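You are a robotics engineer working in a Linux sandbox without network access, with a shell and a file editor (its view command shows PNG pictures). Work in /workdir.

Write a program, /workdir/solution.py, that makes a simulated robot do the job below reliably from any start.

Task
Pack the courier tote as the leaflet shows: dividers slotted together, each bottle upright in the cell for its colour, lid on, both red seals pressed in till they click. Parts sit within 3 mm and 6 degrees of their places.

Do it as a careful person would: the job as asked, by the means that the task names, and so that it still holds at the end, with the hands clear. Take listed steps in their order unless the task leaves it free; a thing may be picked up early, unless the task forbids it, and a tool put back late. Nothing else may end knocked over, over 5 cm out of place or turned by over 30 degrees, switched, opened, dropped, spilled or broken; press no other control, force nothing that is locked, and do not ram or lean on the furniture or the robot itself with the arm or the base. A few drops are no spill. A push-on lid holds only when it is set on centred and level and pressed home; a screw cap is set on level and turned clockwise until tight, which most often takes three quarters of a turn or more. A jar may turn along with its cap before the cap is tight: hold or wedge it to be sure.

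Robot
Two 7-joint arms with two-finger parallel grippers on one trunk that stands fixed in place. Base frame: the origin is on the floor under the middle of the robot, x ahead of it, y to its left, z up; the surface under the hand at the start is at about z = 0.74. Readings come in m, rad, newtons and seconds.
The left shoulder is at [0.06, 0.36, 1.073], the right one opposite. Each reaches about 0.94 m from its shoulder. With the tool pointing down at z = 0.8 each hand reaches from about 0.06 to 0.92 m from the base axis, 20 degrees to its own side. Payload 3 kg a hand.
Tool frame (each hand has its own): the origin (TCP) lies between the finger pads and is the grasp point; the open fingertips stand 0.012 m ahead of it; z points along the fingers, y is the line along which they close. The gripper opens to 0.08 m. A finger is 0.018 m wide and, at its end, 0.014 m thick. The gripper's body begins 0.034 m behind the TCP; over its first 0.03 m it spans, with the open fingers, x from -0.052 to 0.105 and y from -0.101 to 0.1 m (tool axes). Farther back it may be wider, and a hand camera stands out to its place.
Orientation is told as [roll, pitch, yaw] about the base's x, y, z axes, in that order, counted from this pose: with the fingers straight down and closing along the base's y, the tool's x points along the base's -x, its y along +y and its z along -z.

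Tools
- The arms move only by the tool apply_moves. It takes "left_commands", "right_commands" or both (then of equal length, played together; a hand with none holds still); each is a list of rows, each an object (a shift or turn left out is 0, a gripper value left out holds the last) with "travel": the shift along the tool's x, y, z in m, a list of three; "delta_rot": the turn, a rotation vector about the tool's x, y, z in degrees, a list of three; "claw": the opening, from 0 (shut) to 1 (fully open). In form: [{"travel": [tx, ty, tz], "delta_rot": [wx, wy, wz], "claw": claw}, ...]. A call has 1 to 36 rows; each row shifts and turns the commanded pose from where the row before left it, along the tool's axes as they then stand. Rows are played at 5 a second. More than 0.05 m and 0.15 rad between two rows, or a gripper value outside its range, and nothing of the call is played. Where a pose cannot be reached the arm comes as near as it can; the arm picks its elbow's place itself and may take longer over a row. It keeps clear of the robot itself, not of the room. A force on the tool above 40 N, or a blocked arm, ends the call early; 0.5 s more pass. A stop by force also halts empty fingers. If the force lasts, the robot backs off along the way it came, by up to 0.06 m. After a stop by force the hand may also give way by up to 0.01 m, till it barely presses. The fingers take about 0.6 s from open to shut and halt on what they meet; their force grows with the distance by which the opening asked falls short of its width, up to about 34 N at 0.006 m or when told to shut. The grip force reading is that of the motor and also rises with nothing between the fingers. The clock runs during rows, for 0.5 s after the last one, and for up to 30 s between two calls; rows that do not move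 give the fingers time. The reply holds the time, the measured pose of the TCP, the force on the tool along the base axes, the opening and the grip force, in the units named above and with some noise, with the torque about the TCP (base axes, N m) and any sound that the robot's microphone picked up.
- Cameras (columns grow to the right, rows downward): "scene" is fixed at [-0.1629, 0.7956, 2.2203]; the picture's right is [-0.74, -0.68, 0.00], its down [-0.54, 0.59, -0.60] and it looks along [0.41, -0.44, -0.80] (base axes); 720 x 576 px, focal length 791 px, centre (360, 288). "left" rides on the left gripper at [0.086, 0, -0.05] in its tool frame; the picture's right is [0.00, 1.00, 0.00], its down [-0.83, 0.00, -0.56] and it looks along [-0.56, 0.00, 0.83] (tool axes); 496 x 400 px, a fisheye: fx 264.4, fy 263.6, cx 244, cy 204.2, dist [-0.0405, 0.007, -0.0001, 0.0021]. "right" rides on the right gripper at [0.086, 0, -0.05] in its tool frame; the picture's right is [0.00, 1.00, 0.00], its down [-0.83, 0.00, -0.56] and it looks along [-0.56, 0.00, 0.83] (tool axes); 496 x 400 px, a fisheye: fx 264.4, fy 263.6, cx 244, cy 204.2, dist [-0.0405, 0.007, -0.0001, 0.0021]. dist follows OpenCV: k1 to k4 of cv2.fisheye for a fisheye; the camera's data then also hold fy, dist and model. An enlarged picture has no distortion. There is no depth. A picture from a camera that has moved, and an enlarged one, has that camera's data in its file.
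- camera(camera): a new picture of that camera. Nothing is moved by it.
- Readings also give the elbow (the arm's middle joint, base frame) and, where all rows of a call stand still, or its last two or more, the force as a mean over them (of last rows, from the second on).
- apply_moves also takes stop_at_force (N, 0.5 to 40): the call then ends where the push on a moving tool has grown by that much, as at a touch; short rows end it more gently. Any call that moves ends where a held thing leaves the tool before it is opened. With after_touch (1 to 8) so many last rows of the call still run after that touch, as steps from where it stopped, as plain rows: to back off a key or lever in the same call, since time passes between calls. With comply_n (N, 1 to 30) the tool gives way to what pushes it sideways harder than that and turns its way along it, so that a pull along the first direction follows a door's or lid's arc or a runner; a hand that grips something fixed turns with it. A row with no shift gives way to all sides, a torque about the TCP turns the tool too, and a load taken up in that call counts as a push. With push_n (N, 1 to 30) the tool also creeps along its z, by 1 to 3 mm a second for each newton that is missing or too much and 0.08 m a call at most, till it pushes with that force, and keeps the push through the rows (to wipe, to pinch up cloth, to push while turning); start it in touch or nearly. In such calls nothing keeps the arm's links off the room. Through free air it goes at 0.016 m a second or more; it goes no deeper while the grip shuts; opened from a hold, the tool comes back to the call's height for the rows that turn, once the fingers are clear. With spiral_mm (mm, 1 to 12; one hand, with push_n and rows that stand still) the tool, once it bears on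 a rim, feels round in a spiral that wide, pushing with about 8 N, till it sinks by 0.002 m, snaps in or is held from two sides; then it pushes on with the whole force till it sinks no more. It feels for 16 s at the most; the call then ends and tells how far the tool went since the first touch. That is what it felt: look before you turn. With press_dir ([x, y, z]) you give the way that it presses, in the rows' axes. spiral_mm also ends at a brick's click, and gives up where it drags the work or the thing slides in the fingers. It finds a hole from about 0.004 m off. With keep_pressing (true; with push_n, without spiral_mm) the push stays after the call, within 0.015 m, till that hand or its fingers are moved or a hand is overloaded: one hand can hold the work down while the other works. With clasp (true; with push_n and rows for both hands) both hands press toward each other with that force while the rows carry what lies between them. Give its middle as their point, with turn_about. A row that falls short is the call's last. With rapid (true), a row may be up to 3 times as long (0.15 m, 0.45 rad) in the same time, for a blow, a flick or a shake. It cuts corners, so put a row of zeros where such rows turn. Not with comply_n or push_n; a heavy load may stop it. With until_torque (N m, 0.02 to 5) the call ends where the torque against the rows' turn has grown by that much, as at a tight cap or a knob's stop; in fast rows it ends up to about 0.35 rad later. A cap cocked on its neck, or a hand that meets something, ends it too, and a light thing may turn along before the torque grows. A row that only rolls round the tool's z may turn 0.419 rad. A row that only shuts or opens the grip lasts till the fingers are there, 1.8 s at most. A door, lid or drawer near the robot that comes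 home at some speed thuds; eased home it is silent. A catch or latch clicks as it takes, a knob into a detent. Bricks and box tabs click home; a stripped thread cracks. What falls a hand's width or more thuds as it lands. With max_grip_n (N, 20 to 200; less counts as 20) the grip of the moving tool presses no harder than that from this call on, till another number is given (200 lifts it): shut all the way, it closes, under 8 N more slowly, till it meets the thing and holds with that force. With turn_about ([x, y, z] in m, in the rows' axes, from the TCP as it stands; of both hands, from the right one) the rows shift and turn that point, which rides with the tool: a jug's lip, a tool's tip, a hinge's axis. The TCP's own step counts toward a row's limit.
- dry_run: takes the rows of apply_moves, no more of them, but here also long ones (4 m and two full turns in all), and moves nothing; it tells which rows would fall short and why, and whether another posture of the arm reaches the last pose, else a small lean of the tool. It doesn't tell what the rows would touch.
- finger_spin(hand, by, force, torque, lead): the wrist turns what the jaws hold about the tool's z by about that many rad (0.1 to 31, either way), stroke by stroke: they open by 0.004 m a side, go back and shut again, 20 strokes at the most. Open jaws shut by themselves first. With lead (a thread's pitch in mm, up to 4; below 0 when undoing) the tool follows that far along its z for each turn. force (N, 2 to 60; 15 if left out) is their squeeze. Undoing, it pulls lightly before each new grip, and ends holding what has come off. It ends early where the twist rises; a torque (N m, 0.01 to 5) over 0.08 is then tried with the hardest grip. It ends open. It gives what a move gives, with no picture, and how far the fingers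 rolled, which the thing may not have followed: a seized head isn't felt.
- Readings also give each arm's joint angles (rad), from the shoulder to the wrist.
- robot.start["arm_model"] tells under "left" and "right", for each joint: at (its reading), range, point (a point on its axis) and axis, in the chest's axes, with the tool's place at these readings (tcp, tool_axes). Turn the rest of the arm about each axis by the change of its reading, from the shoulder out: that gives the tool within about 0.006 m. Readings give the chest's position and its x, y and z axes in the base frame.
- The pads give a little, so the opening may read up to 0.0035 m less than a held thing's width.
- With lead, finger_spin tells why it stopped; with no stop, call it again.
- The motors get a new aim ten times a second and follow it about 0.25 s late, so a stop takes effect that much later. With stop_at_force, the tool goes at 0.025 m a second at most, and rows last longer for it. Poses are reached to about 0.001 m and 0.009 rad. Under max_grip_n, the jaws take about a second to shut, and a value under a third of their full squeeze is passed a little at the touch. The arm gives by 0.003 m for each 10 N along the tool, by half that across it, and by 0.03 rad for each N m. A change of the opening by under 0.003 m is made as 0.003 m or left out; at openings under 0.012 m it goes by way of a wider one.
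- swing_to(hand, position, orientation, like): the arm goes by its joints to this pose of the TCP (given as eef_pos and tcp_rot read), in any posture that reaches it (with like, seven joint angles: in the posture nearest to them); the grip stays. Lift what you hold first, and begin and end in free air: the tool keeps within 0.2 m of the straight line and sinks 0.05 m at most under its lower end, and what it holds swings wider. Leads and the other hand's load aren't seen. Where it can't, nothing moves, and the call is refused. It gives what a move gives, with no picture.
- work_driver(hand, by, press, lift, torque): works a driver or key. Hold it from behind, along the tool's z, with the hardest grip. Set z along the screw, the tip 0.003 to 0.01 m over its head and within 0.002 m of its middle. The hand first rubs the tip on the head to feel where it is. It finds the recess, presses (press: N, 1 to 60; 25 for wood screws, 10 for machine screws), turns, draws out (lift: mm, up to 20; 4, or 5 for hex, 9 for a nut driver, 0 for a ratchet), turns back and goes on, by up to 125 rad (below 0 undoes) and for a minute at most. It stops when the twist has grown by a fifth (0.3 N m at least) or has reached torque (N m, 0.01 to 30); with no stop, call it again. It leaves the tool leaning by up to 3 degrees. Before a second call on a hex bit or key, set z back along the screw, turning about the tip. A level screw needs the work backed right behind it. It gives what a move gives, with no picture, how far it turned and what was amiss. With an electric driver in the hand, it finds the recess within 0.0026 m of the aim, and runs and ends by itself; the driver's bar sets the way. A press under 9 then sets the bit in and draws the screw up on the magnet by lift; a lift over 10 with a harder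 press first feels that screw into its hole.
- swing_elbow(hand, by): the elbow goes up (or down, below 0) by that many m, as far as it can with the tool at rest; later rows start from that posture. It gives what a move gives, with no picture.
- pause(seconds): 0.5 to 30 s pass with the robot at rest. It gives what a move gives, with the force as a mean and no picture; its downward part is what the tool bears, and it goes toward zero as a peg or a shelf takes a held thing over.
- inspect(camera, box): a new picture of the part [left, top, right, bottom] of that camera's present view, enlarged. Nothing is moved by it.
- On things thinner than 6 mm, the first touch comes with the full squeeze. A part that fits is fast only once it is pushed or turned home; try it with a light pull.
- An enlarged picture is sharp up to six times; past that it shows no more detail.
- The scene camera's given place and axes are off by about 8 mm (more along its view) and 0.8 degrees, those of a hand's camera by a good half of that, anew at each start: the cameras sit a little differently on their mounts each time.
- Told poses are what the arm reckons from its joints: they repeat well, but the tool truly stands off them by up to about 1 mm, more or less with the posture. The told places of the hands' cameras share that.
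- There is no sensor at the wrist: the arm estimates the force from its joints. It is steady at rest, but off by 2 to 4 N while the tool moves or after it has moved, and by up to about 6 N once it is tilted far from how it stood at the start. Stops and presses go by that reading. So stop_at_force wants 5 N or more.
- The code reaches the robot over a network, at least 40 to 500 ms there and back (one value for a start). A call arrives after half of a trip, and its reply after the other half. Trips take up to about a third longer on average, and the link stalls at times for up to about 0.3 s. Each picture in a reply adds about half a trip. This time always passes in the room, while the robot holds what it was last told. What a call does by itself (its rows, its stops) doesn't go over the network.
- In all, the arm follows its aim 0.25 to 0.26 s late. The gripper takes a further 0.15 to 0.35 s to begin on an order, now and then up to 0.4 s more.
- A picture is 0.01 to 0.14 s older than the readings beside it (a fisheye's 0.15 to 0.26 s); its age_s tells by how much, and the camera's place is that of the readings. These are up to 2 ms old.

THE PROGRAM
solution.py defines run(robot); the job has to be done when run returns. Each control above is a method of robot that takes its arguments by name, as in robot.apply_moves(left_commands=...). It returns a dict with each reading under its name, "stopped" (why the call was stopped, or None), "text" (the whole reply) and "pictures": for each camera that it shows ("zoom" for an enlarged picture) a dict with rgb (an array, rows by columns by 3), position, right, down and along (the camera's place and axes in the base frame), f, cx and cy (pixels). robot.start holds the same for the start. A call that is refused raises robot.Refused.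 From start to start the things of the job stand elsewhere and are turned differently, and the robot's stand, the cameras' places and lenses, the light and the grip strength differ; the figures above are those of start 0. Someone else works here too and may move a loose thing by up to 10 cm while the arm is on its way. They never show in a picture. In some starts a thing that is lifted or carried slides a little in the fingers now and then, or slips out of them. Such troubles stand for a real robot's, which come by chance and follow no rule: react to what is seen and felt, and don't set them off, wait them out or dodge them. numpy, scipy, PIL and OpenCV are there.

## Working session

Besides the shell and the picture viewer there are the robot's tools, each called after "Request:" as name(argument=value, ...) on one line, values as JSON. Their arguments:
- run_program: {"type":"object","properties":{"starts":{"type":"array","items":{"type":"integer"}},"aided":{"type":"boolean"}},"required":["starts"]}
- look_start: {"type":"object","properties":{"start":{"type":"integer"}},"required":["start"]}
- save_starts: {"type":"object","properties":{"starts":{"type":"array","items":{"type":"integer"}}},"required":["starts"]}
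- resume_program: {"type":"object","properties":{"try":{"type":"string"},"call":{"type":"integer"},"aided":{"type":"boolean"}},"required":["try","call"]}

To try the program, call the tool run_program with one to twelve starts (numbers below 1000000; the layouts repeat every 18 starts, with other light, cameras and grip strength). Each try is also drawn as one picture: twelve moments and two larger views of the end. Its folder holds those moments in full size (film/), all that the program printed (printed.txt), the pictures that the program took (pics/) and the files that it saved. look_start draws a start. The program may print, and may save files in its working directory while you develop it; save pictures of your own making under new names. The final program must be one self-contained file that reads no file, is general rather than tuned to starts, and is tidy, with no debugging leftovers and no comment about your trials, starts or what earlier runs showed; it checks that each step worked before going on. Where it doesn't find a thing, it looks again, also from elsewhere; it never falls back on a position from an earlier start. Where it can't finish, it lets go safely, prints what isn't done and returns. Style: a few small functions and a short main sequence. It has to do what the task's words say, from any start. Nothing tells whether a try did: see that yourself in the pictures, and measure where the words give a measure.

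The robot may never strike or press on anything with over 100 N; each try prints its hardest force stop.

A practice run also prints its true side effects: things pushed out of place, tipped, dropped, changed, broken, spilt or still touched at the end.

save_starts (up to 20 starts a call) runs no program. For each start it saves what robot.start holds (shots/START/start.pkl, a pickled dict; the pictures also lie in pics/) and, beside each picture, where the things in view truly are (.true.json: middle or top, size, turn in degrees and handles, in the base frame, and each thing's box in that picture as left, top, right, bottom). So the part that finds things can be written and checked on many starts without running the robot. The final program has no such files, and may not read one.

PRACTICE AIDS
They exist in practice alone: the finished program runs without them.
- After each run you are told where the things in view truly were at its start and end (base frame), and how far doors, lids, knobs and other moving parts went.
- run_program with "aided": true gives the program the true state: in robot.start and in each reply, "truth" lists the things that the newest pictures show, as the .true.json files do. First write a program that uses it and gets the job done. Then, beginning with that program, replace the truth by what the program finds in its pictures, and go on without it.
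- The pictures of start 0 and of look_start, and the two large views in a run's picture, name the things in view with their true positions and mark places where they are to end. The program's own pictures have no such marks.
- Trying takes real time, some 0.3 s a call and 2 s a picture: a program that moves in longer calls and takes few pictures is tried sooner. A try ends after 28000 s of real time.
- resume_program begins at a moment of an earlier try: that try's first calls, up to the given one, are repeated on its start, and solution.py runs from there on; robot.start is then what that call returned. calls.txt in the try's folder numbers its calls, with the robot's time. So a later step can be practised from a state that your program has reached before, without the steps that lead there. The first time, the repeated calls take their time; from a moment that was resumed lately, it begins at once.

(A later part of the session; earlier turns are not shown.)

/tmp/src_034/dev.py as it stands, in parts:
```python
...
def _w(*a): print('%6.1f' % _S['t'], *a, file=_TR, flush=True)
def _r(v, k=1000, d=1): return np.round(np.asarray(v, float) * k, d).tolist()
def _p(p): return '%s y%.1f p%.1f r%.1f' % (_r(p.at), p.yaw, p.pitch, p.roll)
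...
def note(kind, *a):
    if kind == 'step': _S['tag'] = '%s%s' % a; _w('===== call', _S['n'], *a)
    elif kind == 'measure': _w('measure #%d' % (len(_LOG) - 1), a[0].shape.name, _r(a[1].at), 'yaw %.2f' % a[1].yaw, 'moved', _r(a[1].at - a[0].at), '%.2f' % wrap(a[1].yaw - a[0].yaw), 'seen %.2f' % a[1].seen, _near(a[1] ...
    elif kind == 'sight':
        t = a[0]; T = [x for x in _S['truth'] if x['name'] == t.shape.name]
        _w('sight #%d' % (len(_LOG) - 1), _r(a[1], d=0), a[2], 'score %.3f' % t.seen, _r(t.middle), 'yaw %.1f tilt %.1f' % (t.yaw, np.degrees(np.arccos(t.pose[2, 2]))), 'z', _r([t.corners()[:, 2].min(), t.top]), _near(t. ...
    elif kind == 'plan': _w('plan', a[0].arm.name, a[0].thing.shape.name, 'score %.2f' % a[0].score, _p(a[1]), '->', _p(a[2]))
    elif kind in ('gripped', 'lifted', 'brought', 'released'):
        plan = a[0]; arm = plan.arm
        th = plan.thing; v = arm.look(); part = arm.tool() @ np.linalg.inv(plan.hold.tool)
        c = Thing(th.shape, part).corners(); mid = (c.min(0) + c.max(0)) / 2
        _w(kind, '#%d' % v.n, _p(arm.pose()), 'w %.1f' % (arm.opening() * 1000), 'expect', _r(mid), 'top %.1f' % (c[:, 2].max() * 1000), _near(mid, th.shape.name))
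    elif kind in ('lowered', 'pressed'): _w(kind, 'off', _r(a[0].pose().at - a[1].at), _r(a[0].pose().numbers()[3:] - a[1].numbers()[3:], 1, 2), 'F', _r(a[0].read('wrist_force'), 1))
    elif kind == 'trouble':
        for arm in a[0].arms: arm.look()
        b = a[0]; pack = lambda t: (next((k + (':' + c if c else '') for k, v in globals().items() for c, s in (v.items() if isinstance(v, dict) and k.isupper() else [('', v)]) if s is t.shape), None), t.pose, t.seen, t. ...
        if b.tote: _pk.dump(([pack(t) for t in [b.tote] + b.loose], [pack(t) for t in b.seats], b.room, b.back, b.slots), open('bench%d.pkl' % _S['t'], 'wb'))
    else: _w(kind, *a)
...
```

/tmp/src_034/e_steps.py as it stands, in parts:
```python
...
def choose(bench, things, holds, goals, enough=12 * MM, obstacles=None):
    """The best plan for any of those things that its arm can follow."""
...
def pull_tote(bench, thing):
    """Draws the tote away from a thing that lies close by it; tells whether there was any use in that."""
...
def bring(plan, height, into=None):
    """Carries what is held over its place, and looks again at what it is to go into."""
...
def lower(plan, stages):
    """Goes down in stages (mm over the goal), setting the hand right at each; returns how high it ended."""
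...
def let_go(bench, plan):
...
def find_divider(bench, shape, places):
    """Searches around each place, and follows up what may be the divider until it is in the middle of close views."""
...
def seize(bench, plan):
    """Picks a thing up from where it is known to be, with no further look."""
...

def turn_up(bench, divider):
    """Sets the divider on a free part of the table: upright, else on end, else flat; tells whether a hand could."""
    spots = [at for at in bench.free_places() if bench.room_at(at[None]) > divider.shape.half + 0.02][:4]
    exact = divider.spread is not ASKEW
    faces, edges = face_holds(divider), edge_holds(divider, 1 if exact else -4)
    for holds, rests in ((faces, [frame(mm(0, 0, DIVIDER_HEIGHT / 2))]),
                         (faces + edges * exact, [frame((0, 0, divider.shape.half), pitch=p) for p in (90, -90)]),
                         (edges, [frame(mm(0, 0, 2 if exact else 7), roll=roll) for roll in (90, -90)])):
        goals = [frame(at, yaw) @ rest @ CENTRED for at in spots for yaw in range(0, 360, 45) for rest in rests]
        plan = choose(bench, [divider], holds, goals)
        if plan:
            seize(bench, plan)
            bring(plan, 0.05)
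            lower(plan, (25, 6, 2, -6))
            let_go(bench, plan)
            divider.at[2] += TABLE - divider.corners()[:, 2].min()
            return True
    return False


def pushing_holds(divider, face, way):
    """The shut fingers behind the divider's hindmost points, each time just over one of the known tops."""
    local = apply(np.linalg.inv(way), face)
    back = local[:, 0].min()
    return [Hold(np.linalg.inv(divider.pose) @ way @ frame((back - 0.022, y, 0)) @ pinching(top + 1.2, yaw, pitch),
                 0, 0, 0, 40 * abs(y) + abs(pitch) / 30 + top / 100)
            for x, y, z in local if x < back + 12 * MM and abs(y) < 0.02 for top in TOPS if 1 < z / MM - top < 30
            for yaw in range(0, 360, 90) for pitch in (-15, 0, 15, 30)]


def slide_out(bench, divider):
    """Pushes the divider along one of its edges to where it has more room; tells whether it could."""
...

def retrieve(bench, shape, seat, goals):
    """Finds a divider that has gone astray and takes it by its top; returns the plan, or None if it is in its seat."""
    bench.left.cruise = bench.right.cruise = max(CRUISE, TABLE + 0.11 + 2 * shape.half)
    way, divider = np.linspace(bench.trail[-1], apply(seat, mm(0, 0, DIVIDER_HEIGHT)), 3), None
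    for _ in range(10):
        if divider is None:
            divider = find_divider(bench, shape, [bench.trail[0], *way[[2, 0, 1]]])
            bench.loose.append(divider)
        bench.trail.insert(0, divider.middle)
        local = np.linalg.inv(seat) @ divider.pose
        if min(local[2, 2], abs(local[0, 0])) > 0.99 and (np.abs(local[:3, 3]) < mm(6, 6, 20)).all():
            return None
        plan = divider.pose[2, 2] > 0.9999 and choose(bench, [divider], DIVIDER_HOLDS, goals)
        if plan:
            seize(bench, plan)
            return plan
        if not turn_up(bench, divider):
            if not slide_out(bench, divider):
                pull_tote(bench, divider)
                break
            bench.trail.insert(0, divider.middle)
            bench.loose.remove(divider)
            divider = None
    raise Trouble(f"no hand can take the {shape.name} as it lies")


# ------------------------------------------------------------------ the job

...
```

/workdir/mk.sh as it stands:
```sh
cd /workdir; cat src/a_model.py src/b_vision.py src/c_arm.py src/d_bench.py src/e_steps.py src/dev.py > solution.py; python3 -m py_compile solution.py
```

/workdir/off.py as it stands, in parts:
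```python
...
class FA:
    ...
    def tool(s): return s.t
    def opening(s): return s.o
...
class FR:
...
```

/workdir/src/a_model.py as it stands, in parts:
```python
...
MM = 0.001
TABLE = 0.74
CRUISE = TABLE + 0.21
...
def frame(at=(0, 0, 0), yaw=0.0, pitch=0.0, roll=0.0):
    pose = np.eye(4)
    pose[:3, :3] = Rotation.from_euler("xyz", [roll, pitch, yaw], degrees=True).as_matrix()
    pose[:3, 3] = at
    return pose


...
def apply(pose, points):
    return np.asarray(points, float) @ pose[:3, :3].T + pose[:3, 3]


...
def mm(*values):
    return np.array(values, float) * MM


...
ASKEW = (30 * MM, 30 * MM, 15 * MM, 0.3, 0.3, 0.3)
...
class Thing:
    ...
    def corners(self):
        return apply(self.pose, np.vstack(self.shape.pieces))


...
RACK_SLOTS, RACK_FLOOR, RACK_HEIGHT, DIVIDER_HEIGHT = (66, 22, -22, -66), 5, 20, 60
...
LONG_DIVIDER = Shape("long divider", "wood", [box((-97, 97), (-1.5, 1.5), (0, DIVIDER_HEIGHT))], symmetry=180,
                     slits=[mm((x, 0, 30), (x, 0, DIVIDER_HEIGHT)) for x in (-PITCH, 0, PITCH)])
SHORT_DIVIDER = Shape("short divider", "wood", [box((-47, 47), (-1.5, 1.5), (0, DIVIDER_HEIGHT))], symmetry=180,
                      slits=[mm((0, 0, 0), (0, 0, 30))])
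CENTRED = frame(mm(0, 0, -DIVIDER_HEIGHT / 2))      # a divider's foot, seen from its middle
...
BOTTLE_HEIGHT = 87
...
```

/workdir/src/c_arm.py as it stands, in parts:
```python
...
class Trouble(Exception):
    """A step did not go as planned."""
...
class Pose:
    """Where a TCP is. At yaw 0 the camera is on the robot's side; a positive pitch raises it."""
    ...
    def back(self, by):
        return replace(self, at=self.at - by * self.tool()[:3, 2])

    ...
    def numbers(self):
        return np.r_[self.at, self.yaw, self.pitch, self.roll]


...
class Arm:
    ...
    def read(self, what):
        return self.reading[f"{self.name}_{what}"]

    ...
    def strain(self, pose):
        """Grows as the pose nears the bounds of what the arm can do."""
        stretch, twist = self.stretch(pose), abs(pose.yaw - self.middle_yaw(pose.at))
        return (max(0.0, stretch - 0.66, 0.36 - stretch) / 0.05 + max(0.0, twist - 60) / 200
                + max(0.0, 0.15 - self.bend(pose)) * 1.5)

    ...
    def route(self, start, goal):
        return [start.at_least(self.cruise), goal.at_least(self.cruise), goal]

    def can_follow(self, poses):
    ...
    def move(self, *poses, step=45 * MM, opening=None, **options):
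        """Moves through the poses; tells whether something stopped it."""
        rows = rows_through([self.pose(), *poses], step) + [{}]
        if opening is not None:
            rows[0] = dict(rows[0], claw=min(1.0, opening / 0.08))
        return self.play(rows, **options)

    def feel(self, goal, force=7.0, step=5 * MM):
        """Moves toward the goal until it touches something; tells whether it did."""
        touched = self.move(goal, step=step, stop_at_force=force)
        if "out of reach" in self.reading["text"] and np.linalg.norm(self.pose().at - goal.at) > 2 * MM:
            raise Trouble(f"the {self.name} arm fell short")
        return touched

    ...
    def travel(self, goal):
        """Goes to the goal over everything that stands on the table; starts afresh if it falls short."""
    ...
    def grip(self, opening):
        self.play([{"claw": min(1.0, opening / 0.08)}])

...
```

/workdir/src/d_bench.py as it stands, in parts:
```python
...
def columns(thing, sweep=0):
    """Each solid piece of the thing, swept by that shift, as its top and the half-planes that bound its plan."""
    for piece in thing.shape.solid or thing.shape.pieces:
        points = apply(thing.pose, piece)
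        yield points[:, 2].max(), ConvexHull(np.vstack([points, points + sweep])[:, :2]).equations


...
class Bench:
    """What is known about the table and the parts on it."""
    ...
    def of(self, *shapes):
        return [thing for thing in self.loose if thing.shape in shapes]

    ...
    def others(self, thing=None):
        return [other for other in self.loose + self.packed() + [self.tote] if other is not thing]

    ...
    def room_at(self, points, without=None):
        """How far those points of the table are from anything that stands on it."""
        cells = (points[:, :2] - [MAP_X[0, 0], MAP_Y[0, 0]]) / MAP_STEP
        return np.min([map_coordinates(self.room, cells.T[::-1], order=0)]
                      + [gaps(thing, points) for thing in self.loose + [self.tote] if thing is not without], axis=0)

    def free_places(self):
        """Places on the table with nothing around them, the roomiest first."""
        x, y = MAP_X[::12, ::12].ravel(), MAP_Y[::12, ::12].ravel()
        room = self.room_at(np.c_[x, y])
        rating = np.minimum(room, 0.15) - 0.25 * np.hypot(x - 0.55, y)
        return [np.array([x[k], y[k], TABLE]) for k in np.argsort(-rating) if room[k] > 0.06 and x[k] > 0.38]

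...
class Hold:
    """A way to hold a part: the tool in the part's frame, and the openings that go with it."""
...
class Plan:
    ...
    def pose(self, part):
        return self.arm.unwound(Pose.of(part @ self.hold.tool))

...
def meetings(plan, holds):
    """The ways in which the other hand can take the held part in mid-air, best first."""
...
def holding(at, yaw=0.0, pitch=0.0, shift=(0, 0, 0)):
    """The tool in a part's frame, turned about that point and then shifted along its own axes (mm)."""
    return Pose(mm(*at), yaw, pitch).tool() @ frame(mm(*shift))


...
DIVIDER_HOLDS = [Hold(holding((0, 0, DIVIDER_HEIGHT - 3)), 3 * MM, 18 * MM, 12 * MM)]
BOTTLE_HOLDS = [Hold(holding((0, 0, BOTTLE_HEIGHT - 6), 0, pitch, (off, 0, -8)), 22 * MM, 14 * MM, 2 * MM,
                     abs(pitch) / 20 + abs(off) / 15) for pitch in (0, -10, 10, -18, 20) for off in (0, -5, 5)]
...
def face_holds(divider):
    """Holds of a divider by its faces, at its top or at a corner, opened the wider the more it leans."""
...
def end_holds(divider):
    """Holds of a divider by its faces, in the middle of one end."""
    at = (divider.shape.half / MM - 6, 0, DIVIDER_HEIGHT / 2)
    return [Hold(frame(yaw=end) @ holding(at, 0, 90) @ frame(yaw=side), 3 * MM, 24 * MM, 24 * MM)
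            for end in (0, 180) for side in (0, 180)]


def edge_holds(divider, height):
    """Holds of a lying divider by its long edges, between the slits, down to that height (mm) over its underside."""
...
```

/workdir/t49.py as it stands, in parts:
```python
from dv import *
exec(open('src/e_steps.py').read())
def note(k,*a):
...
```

```bash
cd /workdir; python3 - <<'EOF'
p='src/e_steps.py'; s=open(p).read()
i=s.index('def turn_up'); j=s.index('def pushing_holds')
s=s[:i]+'''def hand_over(bench, plan, holds):
    """Lets the other hand take the held part in mid-air, by one of those holds; returns that hand's plan."""
    giver, taker = plan.arm, plan.arm.other
    relay = next((relay for relay in meetings(plan, holds)[:8]
                  if giver.can_follow(giver.route(giver.pose(), plan.pose(relay.start)))), None)
    if relay is None:
        raise Trouble("the hands cannot meet")
    giver.travel(plan.pose(relay.start))
    goal = relay.pose(giver.tool() @ np.linalg.inv(plan.hold.tool))
    if not (taker.move(goal.back(0.08), opening=relay.hold.width + relay.hold.spare)
            or taker.feel(goal.back(8 * MM)) or taker.feel(goal)):
        taker.grip(0)
    note('met', plan, relay, goal)
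    kept, freed = (relay, plan) if relay.holds() else (plan, relay)
    freed.arm.grip(freed.hold.width + freed.hold.slack)
    bench.held = bench.plan = kept
    freed.arm.move(freed.arm.pose().back(0.08))
    if kept is plan:
        raise Trouble("the hands missed each other")
    relay.start = Pose(bench.free_places()[0], -45 * taker.side).tool() @ np.linalg.inv(relay.hold.tool)
    relay.start[2, 3] += TABLE - replace(plan.thing, pose=relay.start).corners()[:, 2].min()
    note('released', relay)
    return relay


def lay_flat(bench, divider):
    """Lays the divider on a free part of the table, or lets it topple there; tells whether a hand could."""
    spots = [at for at in bench.free_places() if bench.room_at(at[None]) > divider.shape.half + 0.02][:4]
    obstacles = [(top + 5 * MM * (top > TABLE + 5 * MM), sides)
                 for other in bench.others(divider) for top, sides in columns(other)]
    for holds, turns in ((edge_holds(divider, -4), product([0], (90, -90))),
                         (face_holds(divider), product(range(0, 360, 90), (25, -25)))):
        rests = [Thing(divider.shape, frame(roll=roll) @ frame(pitch=pitch) @ CENTRED) for pitch, roll in turns]
        goals = [frame(at + (0, 0, 6 * MM - rest.corners()[:, 2].min()), yaw) @ rest.pose
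                 for at in spots for yaw in range(0, 360, 45) for rest in rests]
        plan = choose(bench, [divider], holds, goals, obstacles=obstacles)
        if plan:
            seize(bench, plan)
            bring(plan, 0.05)
            lower(plan, (25, 6, 2, -6))
            let_go(bench, plan)
            return True
    return False


'''+s[j:]
i=s.index('def retrieve'); j=s.index('# ------------------------------------------------------------------ the job')
s=s[:i]+'''def take_by_top(bench, divider, goals):
    """Takes a divider that stands upright, or that lies flat, which needs both hands; returns the plan, if any."""
    upright, flat = divider.pose[2, 2] > 0.9999, divider.spread is not ASKEW
    plan = (choose(bench, [divider], DIVIDER_HOLDS, goals) if upright
            else flat and choose(bench, [divider], edge_holds(divider, 1), [divider.pose]))
    if plan:
        seize(bench, plan)
        if not upright:
            plan = hand_over(bench, hand_over(bench, plan, end_holds(divider)), DIVIDER_HOLDS + TURNED_DIVIDER_HOLDS)
            plan.goal = min(goals, key=lambda goal: plan.arm.strain(plan.pose(goal)))
    return plan


def retrieve(bench, shape, seat, goals):
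    """Finds a divider that has gone astray and takes it by its top; returns the plan, or None if it is in its seat."""
    bench.left.cruise = bench.right.cruise = max(CRUISE, TABLE + 0.11 + 2 * shape.half)
    way = np.linspace(bench.trail[-1], apply(seat, mm(0, 0, DIVIDER_HEIGHT)), 3)
    for _ in range(8):
        divider = find_divider(bench, shape, [bench.trail[0], *way[[2, 0, 1]]])
        bench.trail.insert(0, divider.middle)
        local = np.linalg.inv(seat) @ divider.pose
        if min(local[2, 2], abs(local[0, 0])) > 0.99 and (np.abs(local[:3, 3]) < mm(6, 6, 20)).all():
            return None
        bench.loose.append(divider)
        plan = take_by_top(bench, divider, goals)
        if plan:
            return plan
        if not lay_flat(bench, divider) and not slide_out(bench, divider):
            pull_tote(bench, divider)
            break
        bench.trail.insert(0, divider.middle)
        bench.loose.remove(divider)
    raise Trouble(f"no hand can take the {shape.name} as it lies")


'''+s[j:]
open(p,'w').write(s)
p='src/d_bench.py'; s=open(p).read()
s=s.replace('''BOTTLE_HOLDS = [Hold(holding((0, 0, BOTTLE_HEIGHT - 6), 0, pitch''','''TURNED_DIVIDER_HOLDS = [replace(hold, tool=frame(yaw=180) @ hold.tool) for hold in DIVIDER_HOLDS]
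BOTTLE_HOLDS = [Hold(holding((0, 0, BOTTLE_HEIGHT - 6), 0, pitch''',1)
open(p,'w').write(s)
p='src/dev.py'; s=open(p).read()
s=s.replace("""    elif kind in ('lowered', 'pressed')""","""    elif kind == 'met': _w('met giver', _p(a[0].arm.pose()), 'taker', _p(a[1].arm.pose()), 'off', _r(a[1].arm.pose().at - a[2].at), 'w %.1f' % (a[1].arm.opening() * 1000), 'F', _r(a[1].arm.read('wrist_force'), 1), np.round(a[0].arm.read('joint angles'), 1).tolist(), np.round(a[1].arm.read('joint angles'), 1).tolist())
    elif kind in ('lowered', 'pressed')""")
open(p,'w').write(s)
EOF
cat > t53.py <<'EOF'
from off import *
b=Bench(FR(0))
def sh(p): return np.round(p.numbers()*[1e3,1e3,1e3,1,1,1]).tolist()
for shape in (SHORT_DIVIDER,LONG_DIVIDER):
  for roll in (90,-90):
    d=Thing(shape,frame((0.5,0,TABLE),0,0,roll))
    for arm in b.arms:
      for h in edge_holds(d,1):
        t0=time.time(); plan=Plan(arm,d,h,d.pose,d.pose,0); m=meetings(plan,end_holds(d)); P=Pose.of(d.pose@h.tool)
        if not m: print(shape.name[:5],roll,arm.name,sh(P),'NONE'); continue
        m2=meetings(m[0],DIVIDER_HOLDS+TURNED_DIVIDER_HOLDS)
        if shape is SHORT_DIVIDER or not m2 or min(m[0].score,m2[0].score)<0: print(shape.name[:5],roll,arm.name[0],sh(P)[0]-500,sh(P)[3:5],'%.2f'%m[0].score,sh(plan.pose(m[0].start))[3:],sh(m[0].pose(m[0].start))[3:],'|',m2 and ('%.2f'%m2[0].score,sh(m[0].pose(m2[0].start))[3:],sh(m2[0].pose(m2[0].start))[3:]))
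print(time.time()-t0)
EOF
python3 t53.py
```

```text
short 90 l -26.0 [0.0, -15.0] 0.81 [-90.0, -52.0, 0.0] [0.0, 0.0, 53.0] | ('-0.92', [-60.0, 43.0, 21.0], [-90.0, -43.0, 21.0])
short 90 l -25.0 [0.0, 0.0] 0.49 [-90.0, -45.0, -0.0] [0.0, 0.0, 45.0] | ('-0.92', [-60.0, 43.0, 21.0], [-90.0, -43.0, 21.0])
short 90 left [476.0, -30.0, 754.0, 0.0, 20.0, 0.0] NONE
short 90 left [477.0, -30.0, 754.0, 0.0, 35.0, 0.0] NONE
short 90 left [476.0, -30.0, 753.0, 180.0, -15.0, 0.0] NONE
short 90 left [475.0, -30.0, 752.0, 180.0, 0.0, 0.0] NONE
short 90 left [474.0, -30.0, 754.0, 180.0, 20.0, 0.0] NONE
short 90 l -27.0 [180.0, 35.0] -0.57 [64.0, 59.0, -30.0] [-0.0, -15.0, 63.0] | ('-0.92', [-60.0, 43.0, 21.0], [-90.0, -43.0, 21.0])
short 90 left [524.0, -30.0, 753.0, 0.0, -15.0, 0.0] NONE
short 90 left [525.0, -30.0, 752.0, 0.0, 0.0, 0.0] NONE
short 90 left [526.0, -30.0, 754.0, 0.0, 20.0, 0.0] NONE
short 90 l 27.0 [0.0, 35.0] -0.57 [64.0, 59.0, -30.0] [0.0, -15.0, 62.0] | ('0.18', [90.0, -45.0, -0.0], [-90.0, -45.0, 0.0])
short 90 l 26.0 [180.0, -15.0] 0.81 [-90.0, -52.0, -0.0] [0.0, 0.0, 52.0] | ('0.18', [90.0, -45.0, -0.0], [-90.0, -45.0, 0.0])
short 90 l 25.0 [180.0, 0.0] 0.49 [-90.0, -45.0, 0.0] [0.0, -0.0, 45.0] | ('0.18', [90.0, -45.0, -0.0], [-90.0, -45.0, 0.0])
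short 90 left [524.0, -30.0, 754.0, 180.0, 20.0, 0.0] NONE
short 90 left [523.0, -30.0, 754.0, 180.0, 35.0, 0.0] NONE
short 90 r -26.0 [0.0, -15.0] 0.81 [90.0, -53.0, 0.0] [0.0, 0.0, -52.0] | ('0.18', [-90.0, -45.0, -0.0], [90.0, -45.0, 0.0])
short 90 r -25.0 [0.0, 0.0] 0.49 [90.0, -45.0, -0.0] [0.0, 0.0, -45.0] | ('0.18', [-90.0, -45.0, -0.0], [90.0, -45.0, 0.0])
short 90 right [476.0, -30.0, 754.0, 0.0, 20.0, 0.0] NONE
short 90 right [477.0, -30.0, 754.0, 0.0, 35.0, 0.0] NONE
short 90 right [476.0, -30.0, 753.0, 180.0, -15.0, 0.0] NONE
short 90 right [475.0, -30.0, 752.0, 180.0, 0.0, 0.0] NONE
short 90 right [474.0, -30.0, 754.0, 180.0, 20.0, 0.0] NONE
short 90 r -27.0 [180.0, 35.0] -0.57 [-64.0, 59.0, 30.0] [0.0, -15.0, -63.0] | ('0.18', [-90.0, -45.0, -0.0], [90.0, -45.0, 0.0])
short 90 right [524.0, -30.0, 753.0, 0.0, -15.0, 0.0] NONE
short 90 right [525.0, -30.0, 752.0, 0.0, 0.0, 0.0] NONE
short 90 right [526.0, -30.0, 754.0, 0.0, 20.0, 0.0] NONE
short 90 r 27.0 [0.0, 35.0] -0.57 [-64.0, 59.0, 30.0] [0.0, -15.0, -63.0] | ('-0.92', [60.0, 43.0, -21.0], [90.0, -43.0, -21.0])
short 90 r 26.0 [180.0, -15.0] 0.81 [90.0, -53.0, -0.0] [-0.0, -0.0, -52.0] | ('-0.92', [60.0, 43.0, -21.0], [90.0, -43.0, -21.0])
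short 90 r 25.0 [180.0, 0.0] 0.49 [90.0, -45.0, 0.0] [0.0, 0.0, -45.0] | ('-0.92', [60.0, 43.0, -21.0], [90.0, -43.0, -21.0])
short 90 right [524.0, -30.0, 754.0, 180.0, 20.0, 0.0] NONE
short 90 right [523.0, -30.0, 754.0, 180.0, 35.0, 0.0] NONE
short -90 l -26.0 [0.0, -15.0] 0.81 [-90.0, -53.0, -0.0] [-0.0, 0.0, 52.0] | ('0.18', [90.0, -45.0, 0.0], [-90.0, -45.0, 0.0])
short -90 l -25.0 [0.0, 0.0] 0.49 [-90.0, -45.0, 0.0] [0.0, 0.0, 45.0] | ('0.18', [90.0, -45.0, 0.0], [-90.0, -45.0, 0.0])
short -90 left [476.0, 30.0, 754.0, 0.0, 20.0, 0.0] NONE
short -90 left [477.0, 30.0, 754.0, 0.0, 35.0, 0.0] NONE
short -90 left [476.0, 30.0, 753.0, 180.0, -15.0, 0.0] NONE
short -90 left [475.0, 30.0, 752.0, 180.0, 0.0, 0.0] NONE
short -90 left [474.0, 30.0, 754.0, 180.0, 20.0, 0.0] NONE
short -90 l -27.0 [180.0, 35.0] -0.57 [64.0, 59.0, -30.0] [0.0, -15.0, 63.0] | ('0.18', [90.0, -45.0, 0.0], [-90.0, -45.0, 0.0])
short -90 left [524.0, 30.0, 753.0, 0.0, -15.0, 0.0] NONE
short -90 left [525.0, 30.0, 752.0, 0.0, 0.0, 0.0] NONE
short -90 left [526.0, 30.0, 754.0, 0.0, 20.0, 0.0] NONE
short -90 l 27.0 [0.0, 35.0] -0.57 [64.0, 59.0, -30.0] [-0.0, -15.0, 63.0] | ('-0.92', [-60.0, 43.0, 21.0], [-90.0, -43.0, 21.0])
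short -90 l 26.0 [180.0, -15.0] 0.81 [-90.0, -53.0, 0.0] [0.0, -0.0, 53.0] | ('-0.92', [-60.0, 43.0, 21.0], [-90.0, -43.0, 21.0])
short -90 l 25.0 [180.0, 0.0] 0.49 [-90.0, -45.0, 0.0] [-0.0, 0.0, 45.0] | ('-0.92', [-60.0, 43.0, 21.0], [-90.0, -43.0, 21.0])
short -90 left [524.0, 30.0, 754.0, 180.0, 20.0, 0.0] NONE
short -90 left [523.0, 30.0, 754.0, 180.0, 35.0, 0.0] NONE
short -90 r -26.0 [0.0, -15.0] 0.81 [90.0, -52.0, -0.0] [-0.0, 0.0, -53.0] | ('-0.92', [60.0, 43.0, -21.0], [90.0, -43.0, -21.0])
short -90 r -25.0 [0.0, 0.0] 0.49 [90.0, -45.0, 0.0] [0.0, 0.0, -45.0] | ('-0.92', [60.0, 43.0, -21.0], [90.0, -43.0, -21.0])
short -90 right [476.0, 30.0, 754.0, 0.0, 20.0, 0.0] NONE
short -90 right [477.0, 30.0, 754.0, 0.0, 35.0, 0.0] NONE
short -90 right [476.0, 30.0, 753.0, 180.0, -15.0, 0.0] NONE
short -90 right [475.0, 30.0, 752.0, 180.0, 0.0, 0.0] NONE
short -90 right [474.0, 30.0, 754.0, 180.0, 20.0, 0.0] NONE
short -90 r -27.0 [180.0, 35.0] -0.57 [-64.0, 59.0, 30.0] [0.0, -15.0, -63.0] | ('-0.92', [60.0, 43.0, -21.0], [90.0, -43.0, -21.0])
short -90 right [524.0, 30.0, 753.0, 0.0, -15.0, 0.0] NONE
short -90 right [525.0, 30.0, 752.0, 0.0, 0.0, 0.0] NONE
short -90 right [526.0, 30.0, 754.0, 0.0, 20.0, 0.0] NONE
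short -90 r 27.0 [0.0, 35.0] -0.57 [-64.0, 59.0, 30.0] [0.0, -15.0, -63.0] | ('0.18', [-90.0, -45.0, -0.0], [90.0, -45.0, 0.0])
short -90 r 26.0 [180.0, -15.0] 0.81 [90.0, -52.0, 0.0] [0.0, 0.0, -53.0] | ('0.18', [-90.0, -45.0, -0.0], [90.0, -45.0, 0.0])
short -90 r 25.0 [180.0, 0.0] 0.49 [90.0, -45.0, 0.0] [0.0, 0.0, -45.0] | ('0.18', [-90.0, -45.0, -0.0], [90.0, -45.0, 0.0])
short -90 right [524.0, 30.0, 754.0, 180.0, 20.0, 0.0] NONE
short -90 right [523.0, 30.0, 754.0, 180.0, 35.0, 0.0] NONE
long  90 l -76.0 [0.0, -15.0] 0.83 [-90.0, -52.0, 0.0] [0.0, 0.0, 53.0] | ('-0.64', [-60.0, 43.0, 21.0], [-90.0, -43.0, 21.0])
long  90 l -75.0 [0.0, 0.0] 0.88 [-90.0, -45.0, -0.0] [0.0, 0.0, 45.0] | ('-0.64', [-60.0, 43.0, 21.0], [-90.0, -43.0, 21.0])
long  90 l -74.0 [0.0, 20.0] 0.93 [-90.0, -35.0, -0.0] [-0.0, 0.0, 35.0] | ('-0.64', [-60.0, 43.0, 21.0], [-90.0, -43.0, 21.0])
long  90 l -73.0 [0.0, 35.0] 0.96 [-90.0, -27.0, 0.0] [-0.0, 0.0, 28.0] | ('-0.64', [-60.0, 43.0, 21.0], [-90.0, -43.0, 21.0])
long  90 l -75.0 [180.0, 0.0] -0.33 [60.0, 45.0, -0.0] [150.0, 0.0, -45.0] | ('0.75', [90.0, -45.0, 0.0], [-90.0, -45.0, 0.0])
long  90 l -76.0 [180.0, 20.0] -0.39 [70.0, 52.0, -25.0] [0.0, -15.0, 55.0] | ('-0.64', [-60.0, 43.0, 21.0], [-90.0, -43.0, 21.0])
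long  90 l -77.0 [180.0, 35.0] -0.73 [64.0, 59.0, -30.0] [-0.0, -15.0, 63.0] | ('-0.64', [-60.0, 43.0, 21.0], [-90.0, -43.0, 21.0])
long  90 l -26.0 [0.0, -15.0] 0.82 [-90.0, -52.0, 0.0] [0.0, 0.0, 53.0] | ('-0.64', [-60.0, 43.0, 21.0], [-90.0, -43.0, 21.0])
long  90 l -25.0 [0.0, 0.0] 0.87 [-90.0, -45.0, -0.0] [0.0, 0.0, 45.0] | ('-0.64', [-60.0, 43.0, 21.0], [-90.0, -43.0, 21.0])
long  90 l -24.0 [0.0, 20.0] 0.89 [-90.0, -35.0, -0.0] [-0.0, 0.0, 35.0] | ('-0.64', [-60.0, 43.0, 21.0], [-90.0, -43.0, 21.0])
long  90 l -23.0 [0.0, 35.0] 0.45 [-90.0, -27.0, 0.0] [-0.0, 0.0, 28.0] | ('-0.64', [-60.0, 43.0, 21.0], [-90.0, -43.0, 21.0])
long  90 l -26.0 [180.0, 20.0] -1.10 [55.0, 52.0, -25.0] [165.0, 15.0, -55.0] | ('0.75', [90.0, -45.0, 0.0], [-90.0, -45.0, 0.0])
long  90 l -27.0 [180.0, 35.0] -0.63 [64.0, 59.0, -30.0] [-0.0, -15.0, 63.0] | ('-0.64', [-60.0, 43.0, 21.0], [-90.0, -43.0, 21.0])
long  90 l 24.0 [0.0, -15.0] 0.81 [-90.0, -52.0, 0.0] [0.0, 0.0, 53.0] | ('-0.64', [-60.0, 43.0, 21.0], [-90.0, -43.0, 21.0])
long  90 l 25.0 [0.0, 0.0] 0.49 [-90.0, -45.0, -0.0] [0.0, 0.0, 45.0] | ('-0.64', [-60.0, 43.0, 21.0], [-90.0, -43.0, 21.0])
long  90 l 26.0 [0.0, 20.0] -1.10 [55.0, 52.0, -25.0] [165.0, 15.0, -55.0] | ('-0.64', [-60.0, 43.0, 21.0], [-90.0, -43.0, 21.0])
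long  90 l 27.0 [0.0, 35.0] -0.63 [64.0, 59.0, -30.0] [0.0, -15.0, 62.0] | ('0.75', [90.0, -45.0, -0.0], [-90.0, -45.0, 0.0])
long  90 l 74.0 [0.0, -15.0] 0.05 [60.0, 38.0, -0.0] [150.0, 0.0, -37.0] | ('-0.64', [-60.0, 43.0, 21.0], [-90.0, -43.0, 21.0])
long  90 l 75.0 [0.0, 0.0] -0.33 [60.0, 45.0, 0.0] [150.0, 0.0, -45.0] | ('-0.64', [-60.0, 43.0, 21.0], [-90.0, -43.0, 21.0])
long  90 l 76.0 [0.0, 20.0] -0.39 [70.0, 52.0, -25.0] [0.0, -15.0, 55.0] | ('0.75', [90.0, -45.0, -0.0], [-90.0, -45.0, 0.0])
long  90 l 77.0 [0.0, 35.0] -0.73 [64.0, 59.0, -30.0] [0.0, -15.0, 62.0] | ('0.75', [90.0, -45.0, -0.0], [-90.0, -45.0, 0.0])
long  90 r -74.0 [180.0, -15.0] 0.05 [-60.0, 38.0, 0.0] [-150.0, 0.0, 37.0] | ('-0.64', [60.0, 43.0, -21.0], [90.0, -43.0, -21.0])
long  90 r -75.0 [180.0, 0.0] -0.33 [-60.0, 45.0, -0.0] [-150.0, 0.0, 45.0] | ('-0.64', [60.0, 43.0, -21.0], [90.0, -43.0, -21.0])
long  90 r -76.0 [180.0, 20.0] -0.39 [-70.0, 52.0, 25.0] [-0.0, -15.0, -55.0] | ('0.75', [-90.0, -45.0, -0.0], [90.0, -45.0, 0.0])
long  90 r -77.0 [180.0, 35.0] -0.73 [-64.0, 59.0, 30.0] [0.0, -15.0, -63.0] | ('0.75', [-90.0, -45.0, -0.0], [90.0, -45.0, 0.0])
long  90 r -24.0 [180.0, -15.0] 0.81 [90.0, -53.0, -0.0] [-0.0, -0.0, -52.0] | ('-0.64', [60.0, 43.0, -21.0], [90.0, -43.0, -21.0])
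long  90 r -25.0 [180.0, 0.0] 0.49 [90.0, -45.0, 0.0] [0.0, 0.0, -45.0] | ('-0.64', [60.0, 43.0, -21.0], [90.0, -43.0, -21.0])
long  90 r -26.0 [180.0, 20.0] -1.10 [-55.0, 52.0, 25.0] [-165.0, 15.0, 55.0] | ('-0.64', [60.0, 43.0, -21.0], [90.0, -43.0, -21.0])
long  90 r -27.0 [180.0, 35.0] -0.63 [-64.0, 59.0, 30.0] [0.0, -15.0, -63.0] | ('0.75', [-90.0, -45.0, -0.0], [90.0, -45.0, 0.0])
long  90 r 26.0 [0.0, 20.0] -1.10 [-55.0, 52.0, 25.0] [-165.0, 15.0, 55.0] | ('0.75', [-90.0, -45.0, -0.0], [90.0, -45.0, 0.0])
long  90 r 27.0 [0.0, 35.0] -0.63 [-64.0, 59.0, 30.0] [0.0, -15.0, -63.0] | ('-0.64', [60.0, 43.0, -21.0], [90.0, -43.0, -21.0])
long  90 r 26.0 [180.0, -15.0] 0.82 [90.0, -53.0, -0.0] [-0.0, -0.0, -52.0] | ('-0.64', [60.0, 43.0, -21.0], [90.0, -43.0, -21.0])
long  90 r 25.0 [180.0, 0.0] 0.87 [90.0, -45.0, 0.0] [0.0, 0.0, -45.0] | ('-0.64', [60.0, 43.0, -21.0], [90.0, -43.0, -21.0])
long  90 r 24.0 [180.0, 20.0] 0.89 [90.0, -35.0, 0.0] [0.0, 0.0, -35.0] | ('-0.64', [60.0, 43.0, -21.0], [90.0, -43.0, -21.0])
long  90 r 23.0 [180.0, 35.0] 0.45 [90.0, -28.0, 0.0] [0.0, -0.0, -27.0] | ('-0.64', [60.0, 43.0, -21.0], [90.0, -43.0, -21.0])
long  90 r 75.0 [0.0, 0.0] -0.33 [-60.0, 45.0, -0.0] [-150.0, -0.0, 45.0] | ('0.75', [-90.0, -45.0, -0.0], [90.0, -45.0, 0.0])
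long  90 r 76.0 [0.0, 20.0] -0.39 [-70.0, 52.0, 25.0] [-0.0, -15.0, -55.0] | ('-0.64', [60.0, 43.0, -21.0], [90.0, -43.0, -21.0])
long  90 r 77.0 [0.0, 35.0] -0.73 [-64.0, 59.0, 30.0] [0.0, -15.0, -63.0] | ('-0.64', [60.0, 43.0, -21.0], [90.0, -43.0, -21.0])
long  90 r 76.0 [180.0, -15.0] 0.83 [90.0, -53.0, -0.0] [0.0, -0.0, -52.0] | ('-0.64', [60.0, 43.0, -21.0], [90.0, -43.0, -21.0])
long  90 r 75.0 [180.0, 0.0] 0.88 [90.0, -45.0, 0.0] [-0.0, 0.0, -45.0] | ('-0.64', [60.0, 43.0, -21.0], [90.0, -43.0, -21.0])
long  90 r 74.0 [180.0, 20.0] 0.93 [90.0, -35.0, 0.0] [0.0, 0.0, -35.0] | ('-0.64', [60.0, 43.0, -21.0], [90.0, -43.0, -21.0])
long  90 r 73.0 [180.0, 35.0] 0.96 [90.0, -28.0, 0.0] [0.0, -0.0, -27.0] | ('-0.64', [60.0, 43.0, -21.0], [90.0, -43.0, -21.0])
long  -90 l -74.0 [180.0, -15.0] 0.05 [60.0, 38.0, -0.0] [150.0, 0.0, -37.0] | ('-0.64', [-60.0, 43.0, 21.0], [-90.0, -43.0, 21.0])
long  -90 l -75.0 [180.0, 0.0] -0.33 [60.0, 45.0, 0.0] [150.0, 0.0, -45.0] | ('-0.64', [-60.0, 43.0, 21.0], [-90.0, -43.0, 21.0])
long  -90 l -76.0 [180.0, 20.0] -0.39 [70.0, 52.0, -25.0] [0.0, -15.0, 55.0] | ('0.75', [90.0, -45.0, 0.0], [-90.0, -45.0, 0.0])
long  -90 l -77.0 [180.0, 35.0] -0.73 [64.0, 59.0, -30.0] [0.0, -15.0, 63.0] | ('0.75', [90.0, -45.0, 0.0], [-90.0, -45.0, 0.0])
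long  -90 l -24.0 [180.0, -15.0] 0.81 [-90.0, -53.0, 0.0] [0.0, -0.0, 53.0] | ('-0.64', [-60.0, 43.0, 21.0], [-90.0, -43.0, 21.0])
long  -90 l -25.0 [180.0, 0.0] 0.49 [-90.0, -45.0, 0.0] [-0.0, 0.0, 45.0] | ('-0.64', [-60.0, 43.0, 21.0], [-90.0, -43.0, 21.0])
long  -90 l -26.0 [180.0, 20.0] -1.10 [55.0, 52.0, -25.0] [165.0, 15.0, -55.0] | ('-0.64', [-60.0, 43.0, 21.0], [-90.0, -43.0, 21.0])
long  -90 l -27.0 [180.0, 35.0] -0.63 [64.0, 59.0, -30.0] [0.0, -15.0, 63.0] | ('0.75', [90.0, -45.0, 0.0], [-90.0, -45.0, 0.0])
long  -90 l 26.0 [0.0, 20.0] -1.10 [55.0, 52.0, -25.0] [165.0, 15.0, -55.0] | ('0.75', [90.0, -45.0, -0.0], [-90.0, -45.0, 0.0])
long  -90 l 27.0 [0.0, 35.0] -0.63 [64.0, 59.0, -30.0] [-0.0, -15.0, 63.0] | ('-0.64', [-60.0, 43.0, 21.0], [-90.0, -43.0, 21.0])
long  -90 l 26.0 [180.0, -15.0] 0.82 [-90.0, -53.0, 0.0] [0.0, -0.0, 53.0] | ('-0.64', [-60.0, 43.0, 21.0], [-90.0, -43.0, 21.0])
long  -90 l 25.0 [180.0, 0.0] 0.87 [-90.0, -45.0, 0.0] [-0.0, 0.0, 45.0] | ('-0.64', [-60.0, 43.0, 21.0], [-90.0, -43.0, 21.0])
long  -90 l 24.0 [180.0, 20.0] 0.89 [-90.0, -35.0, -0.0] [-0.0, 0.0, 35.0] | ('-0.64', [-60.0, 43.0, 21.0], [-90.0, -43.0, 21.0])
long  -90 l 23.0 [180.0, 35.0] 0.45 [-90.0, -27.0, -0.0] [-0.0, 0.0, 28.0] | ('-0.64', [-60.0, 43.0, 21.0], [-90.0, -43.0, 21.0])
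long  -90 l 75.0 [0.0, 0.0] -0.33 [60.0, 45.0, -0.0] [150.0, 0.0, -45.0] | ('0.75', [90.0, -45.0, -0.0], [-90.0, -45.0, 0.0])
long  -90 l 76.0 [0.0, 20.0] -0.39 [70.0, 52.0, -25.0] [0.0, -15.0, 55.0] | ('-0.64', [-60.0, 43.0, 21.0], [-90.0, -43.0, 21.0])
long  -90 l 77.0 [0.0, 35.0] -0.73 [64.0, 59.0, -30.0] [-0.0, -15.0, 63.0] | ('-0.64', [-60.0, 43.0, 21.0], [-90.0, -43.0, 21.0])
long  -90 l 76.0 [180.0, -15.0] 0.83 [-90.0, -53.0, 0.0] [0.0, -0.0, 53.0] | ('-0.64', [-60.0, 43.0, 21.0], [-90.0, -43.0, 21.0])
long  -90 l 75.0 [180.0, 0.0] 0.88 [-90.0, -45.0, 0.0] [-0.0, 0.0, 45.0] | ('-0.64', [-60.0, 43.0, 21.0], [-90.0, -43.0, 21.0])
long  -90 l 74.0 [180.0, 20.0] 0.93 [-90.0, -35.0, -0.0] [-0.0, 0.0, 35.0] | ('-0.64', [-60.0, 43.0, 21.0], [-90.0, -43.0, 21.0])
long  -90 l 73.0 [180.0, 35.0] 0.96 [-90.0, -27.0, -0.0] [-0.0, 0.0, 28.0] | ('-0.64', [-60.0, 43.0, 21.0], [-90.0, -43.0, 21.0])
long  -90 r -76.0 [0.0, -15.0] 0.83 [90.0, -52.0, -0.0] [0.0, 0.0, -53.0] | ('-0.64', [60.0, 43.0, -21.0], [90.0, -43.0, -21.0])
long  -90 r -75.0 [0.0, 0.0] 0.88 [90.0, -45.0, 0.0] [-0.0, 0.0, -45.0] | ('-0.64', [60.0, 43.0, -21.0], [90.0, -43.0, -21.0])
long  -90 r -74.0 [0.0, 20.0] 0.93 [90.0, -35.0, 0.0] [0.0, 0.0, -35.0] | ('-0.64', [60.0, 43.0, -21.0], [90.0, -43.0, -21.0])
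long  -90 r -73.0 [0.0, 35.0] 0.96 [90.0, -27.0, 0.0] [0.0, 0.0, -28.0] | ('-0.64', [60.0, 43.0, -21.0], [90.0, -43.0, -21.0])
long  -90 r -75.0 [180.0, 0.0] -0.33 [-60.0, 45.0, 0.0] [-150.0, 0.0, 45.0] | ('0.75', [-90.0, -45.0, -0.0], [90.0, -45.0, 0.0])
long  -90 r -76.0 [180.0, 20.0] -0.39 [-70.0, 52.0, 25.0] [-0.0, -15.0, -55.0] | ('-0.64', [60.0, 43.0, -21.0], [90.0, -43.0, -21.0])
long  -90 r -77.0 [180.0, 35.0] -0.73 [-64.0, 59.0, 30.0] [0.0, -15.0, -63.0] | ('-0.64', [60.0, 43.0, -21.0], [90.0, -43.0, -21.0])
long  -90 r -26.0 [0.0, -15.0] 0.82 [90.0, -52.0, -0.0] [-0.0, 0.0, -53.0] | ('-0.64', [60.0, 43.0, -21.0], [90.0, -43.0, -21.0])
long  -90 r -25.0 [0.0, 0.0] 0.87 [90.0, -45.0, 0.0] [0.0, 0.0, -45.0] | ('-0.64', [60.0, 43.0, -21.0], [90.0, -43.0, -21.0])
long  -90 r -24.0 [0.0, 20.0] 0.89 [90.0, -35.0, 0.0] [0.0, 0.0, -35.0] | ('-0.64', [60.0, 43.0, -21.0], [90.0, -43.0, -21.0])
long  -90 r -23.0 [0.0, 35.0] 0.45 [90.0, -27.0, 0.0] [0.0, 0.0, -28.0] | ('-0.64', [60.0, 43.0, -21.0], [90.0, -43.0, -21.0])
long  -90 r -26.0 [180.0, 20.0] -1.10 [-55.0, 52.0, 25.0] [-165.0, 15.0, 55.0] | ('0.75', [-90.0, -45.0, -0.0], [90.0, -45.0, 0.0])
long  -90 r -27.0 [180.0, 35.0] -0.63 [-64.0, 59.0, 30.0] [0.0, -15.0, -63.0] | ('-0.64', [60.0, 43.0, -21.0], [90.0, -43.0, -21.0])
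long  -90 r 24.0 [0.0, -15.0] 0.81 [90.0, -52.0, -0.0] [-0.0, 0.0, -53.0] | ('-0.64', [60.0, 43.0, -21.0], [90.0, -43.0, -21.0])
long  -90 r 25.0 [0.0, 0.0] 0.49 [90.0, -45.0, 0.0] [0.0, 0.0, -45.0] | ('-0.64', [60.0, 43.0, -21.0], [90.0, -43.0, -21.0])
long  -90 r 26.0 [0.0, 20.0] -1.10 [-55.0, 52.0, 25.0] [-165.0, 15.0, 55.0] | ('-0.64', [60.0, 43.0, -21.0], [90.0, -43.0, -21.0])
long  -90 r 27.0 [0.0, 35.0] -0.63 [-64.0, 59.0, 30.0] [0.0, -15.0, -63.0] | ('0.75', [-90.0, -45.0, -0.0], [90.0, -45.0, 0.0])
long  -90 r 74.0 [0.0, -15.0] 0.05 [-60.0, 37.0, 0.0] [-150.0, 0.0, 38.0] | ('-0.64', [60.0, 43.0, -21.0], [90.0, -43.0, -21.0])
long  -90 r 75.0 [0.0, 0.0] -0.33 [-60.0, 45.0, 0.0] [-150.0, 0.0, 45.0] | ('-0.64', [60.0, 43.0, -21.0], [90.0, -43.0, -21.0])
long  -90 r 76.0 [0.0, 20.0] -0.39 [-70.0, 52.0, 25.0] [-0.0, -15.0, -55.0] | ('0.75', [-90.0, -45.0, -0.0], [90.0, -45.0, 0.0])
long  -90 r 77.0 [0.0, 35.0] -0.73 [-64.0, 59.0, 30.0] [0.0, -15.0, -63.0] | ('0.75', [-90.0, -45.0, -0.0], [90.0, -45.0, 0.0])
0.18378973007202148
```

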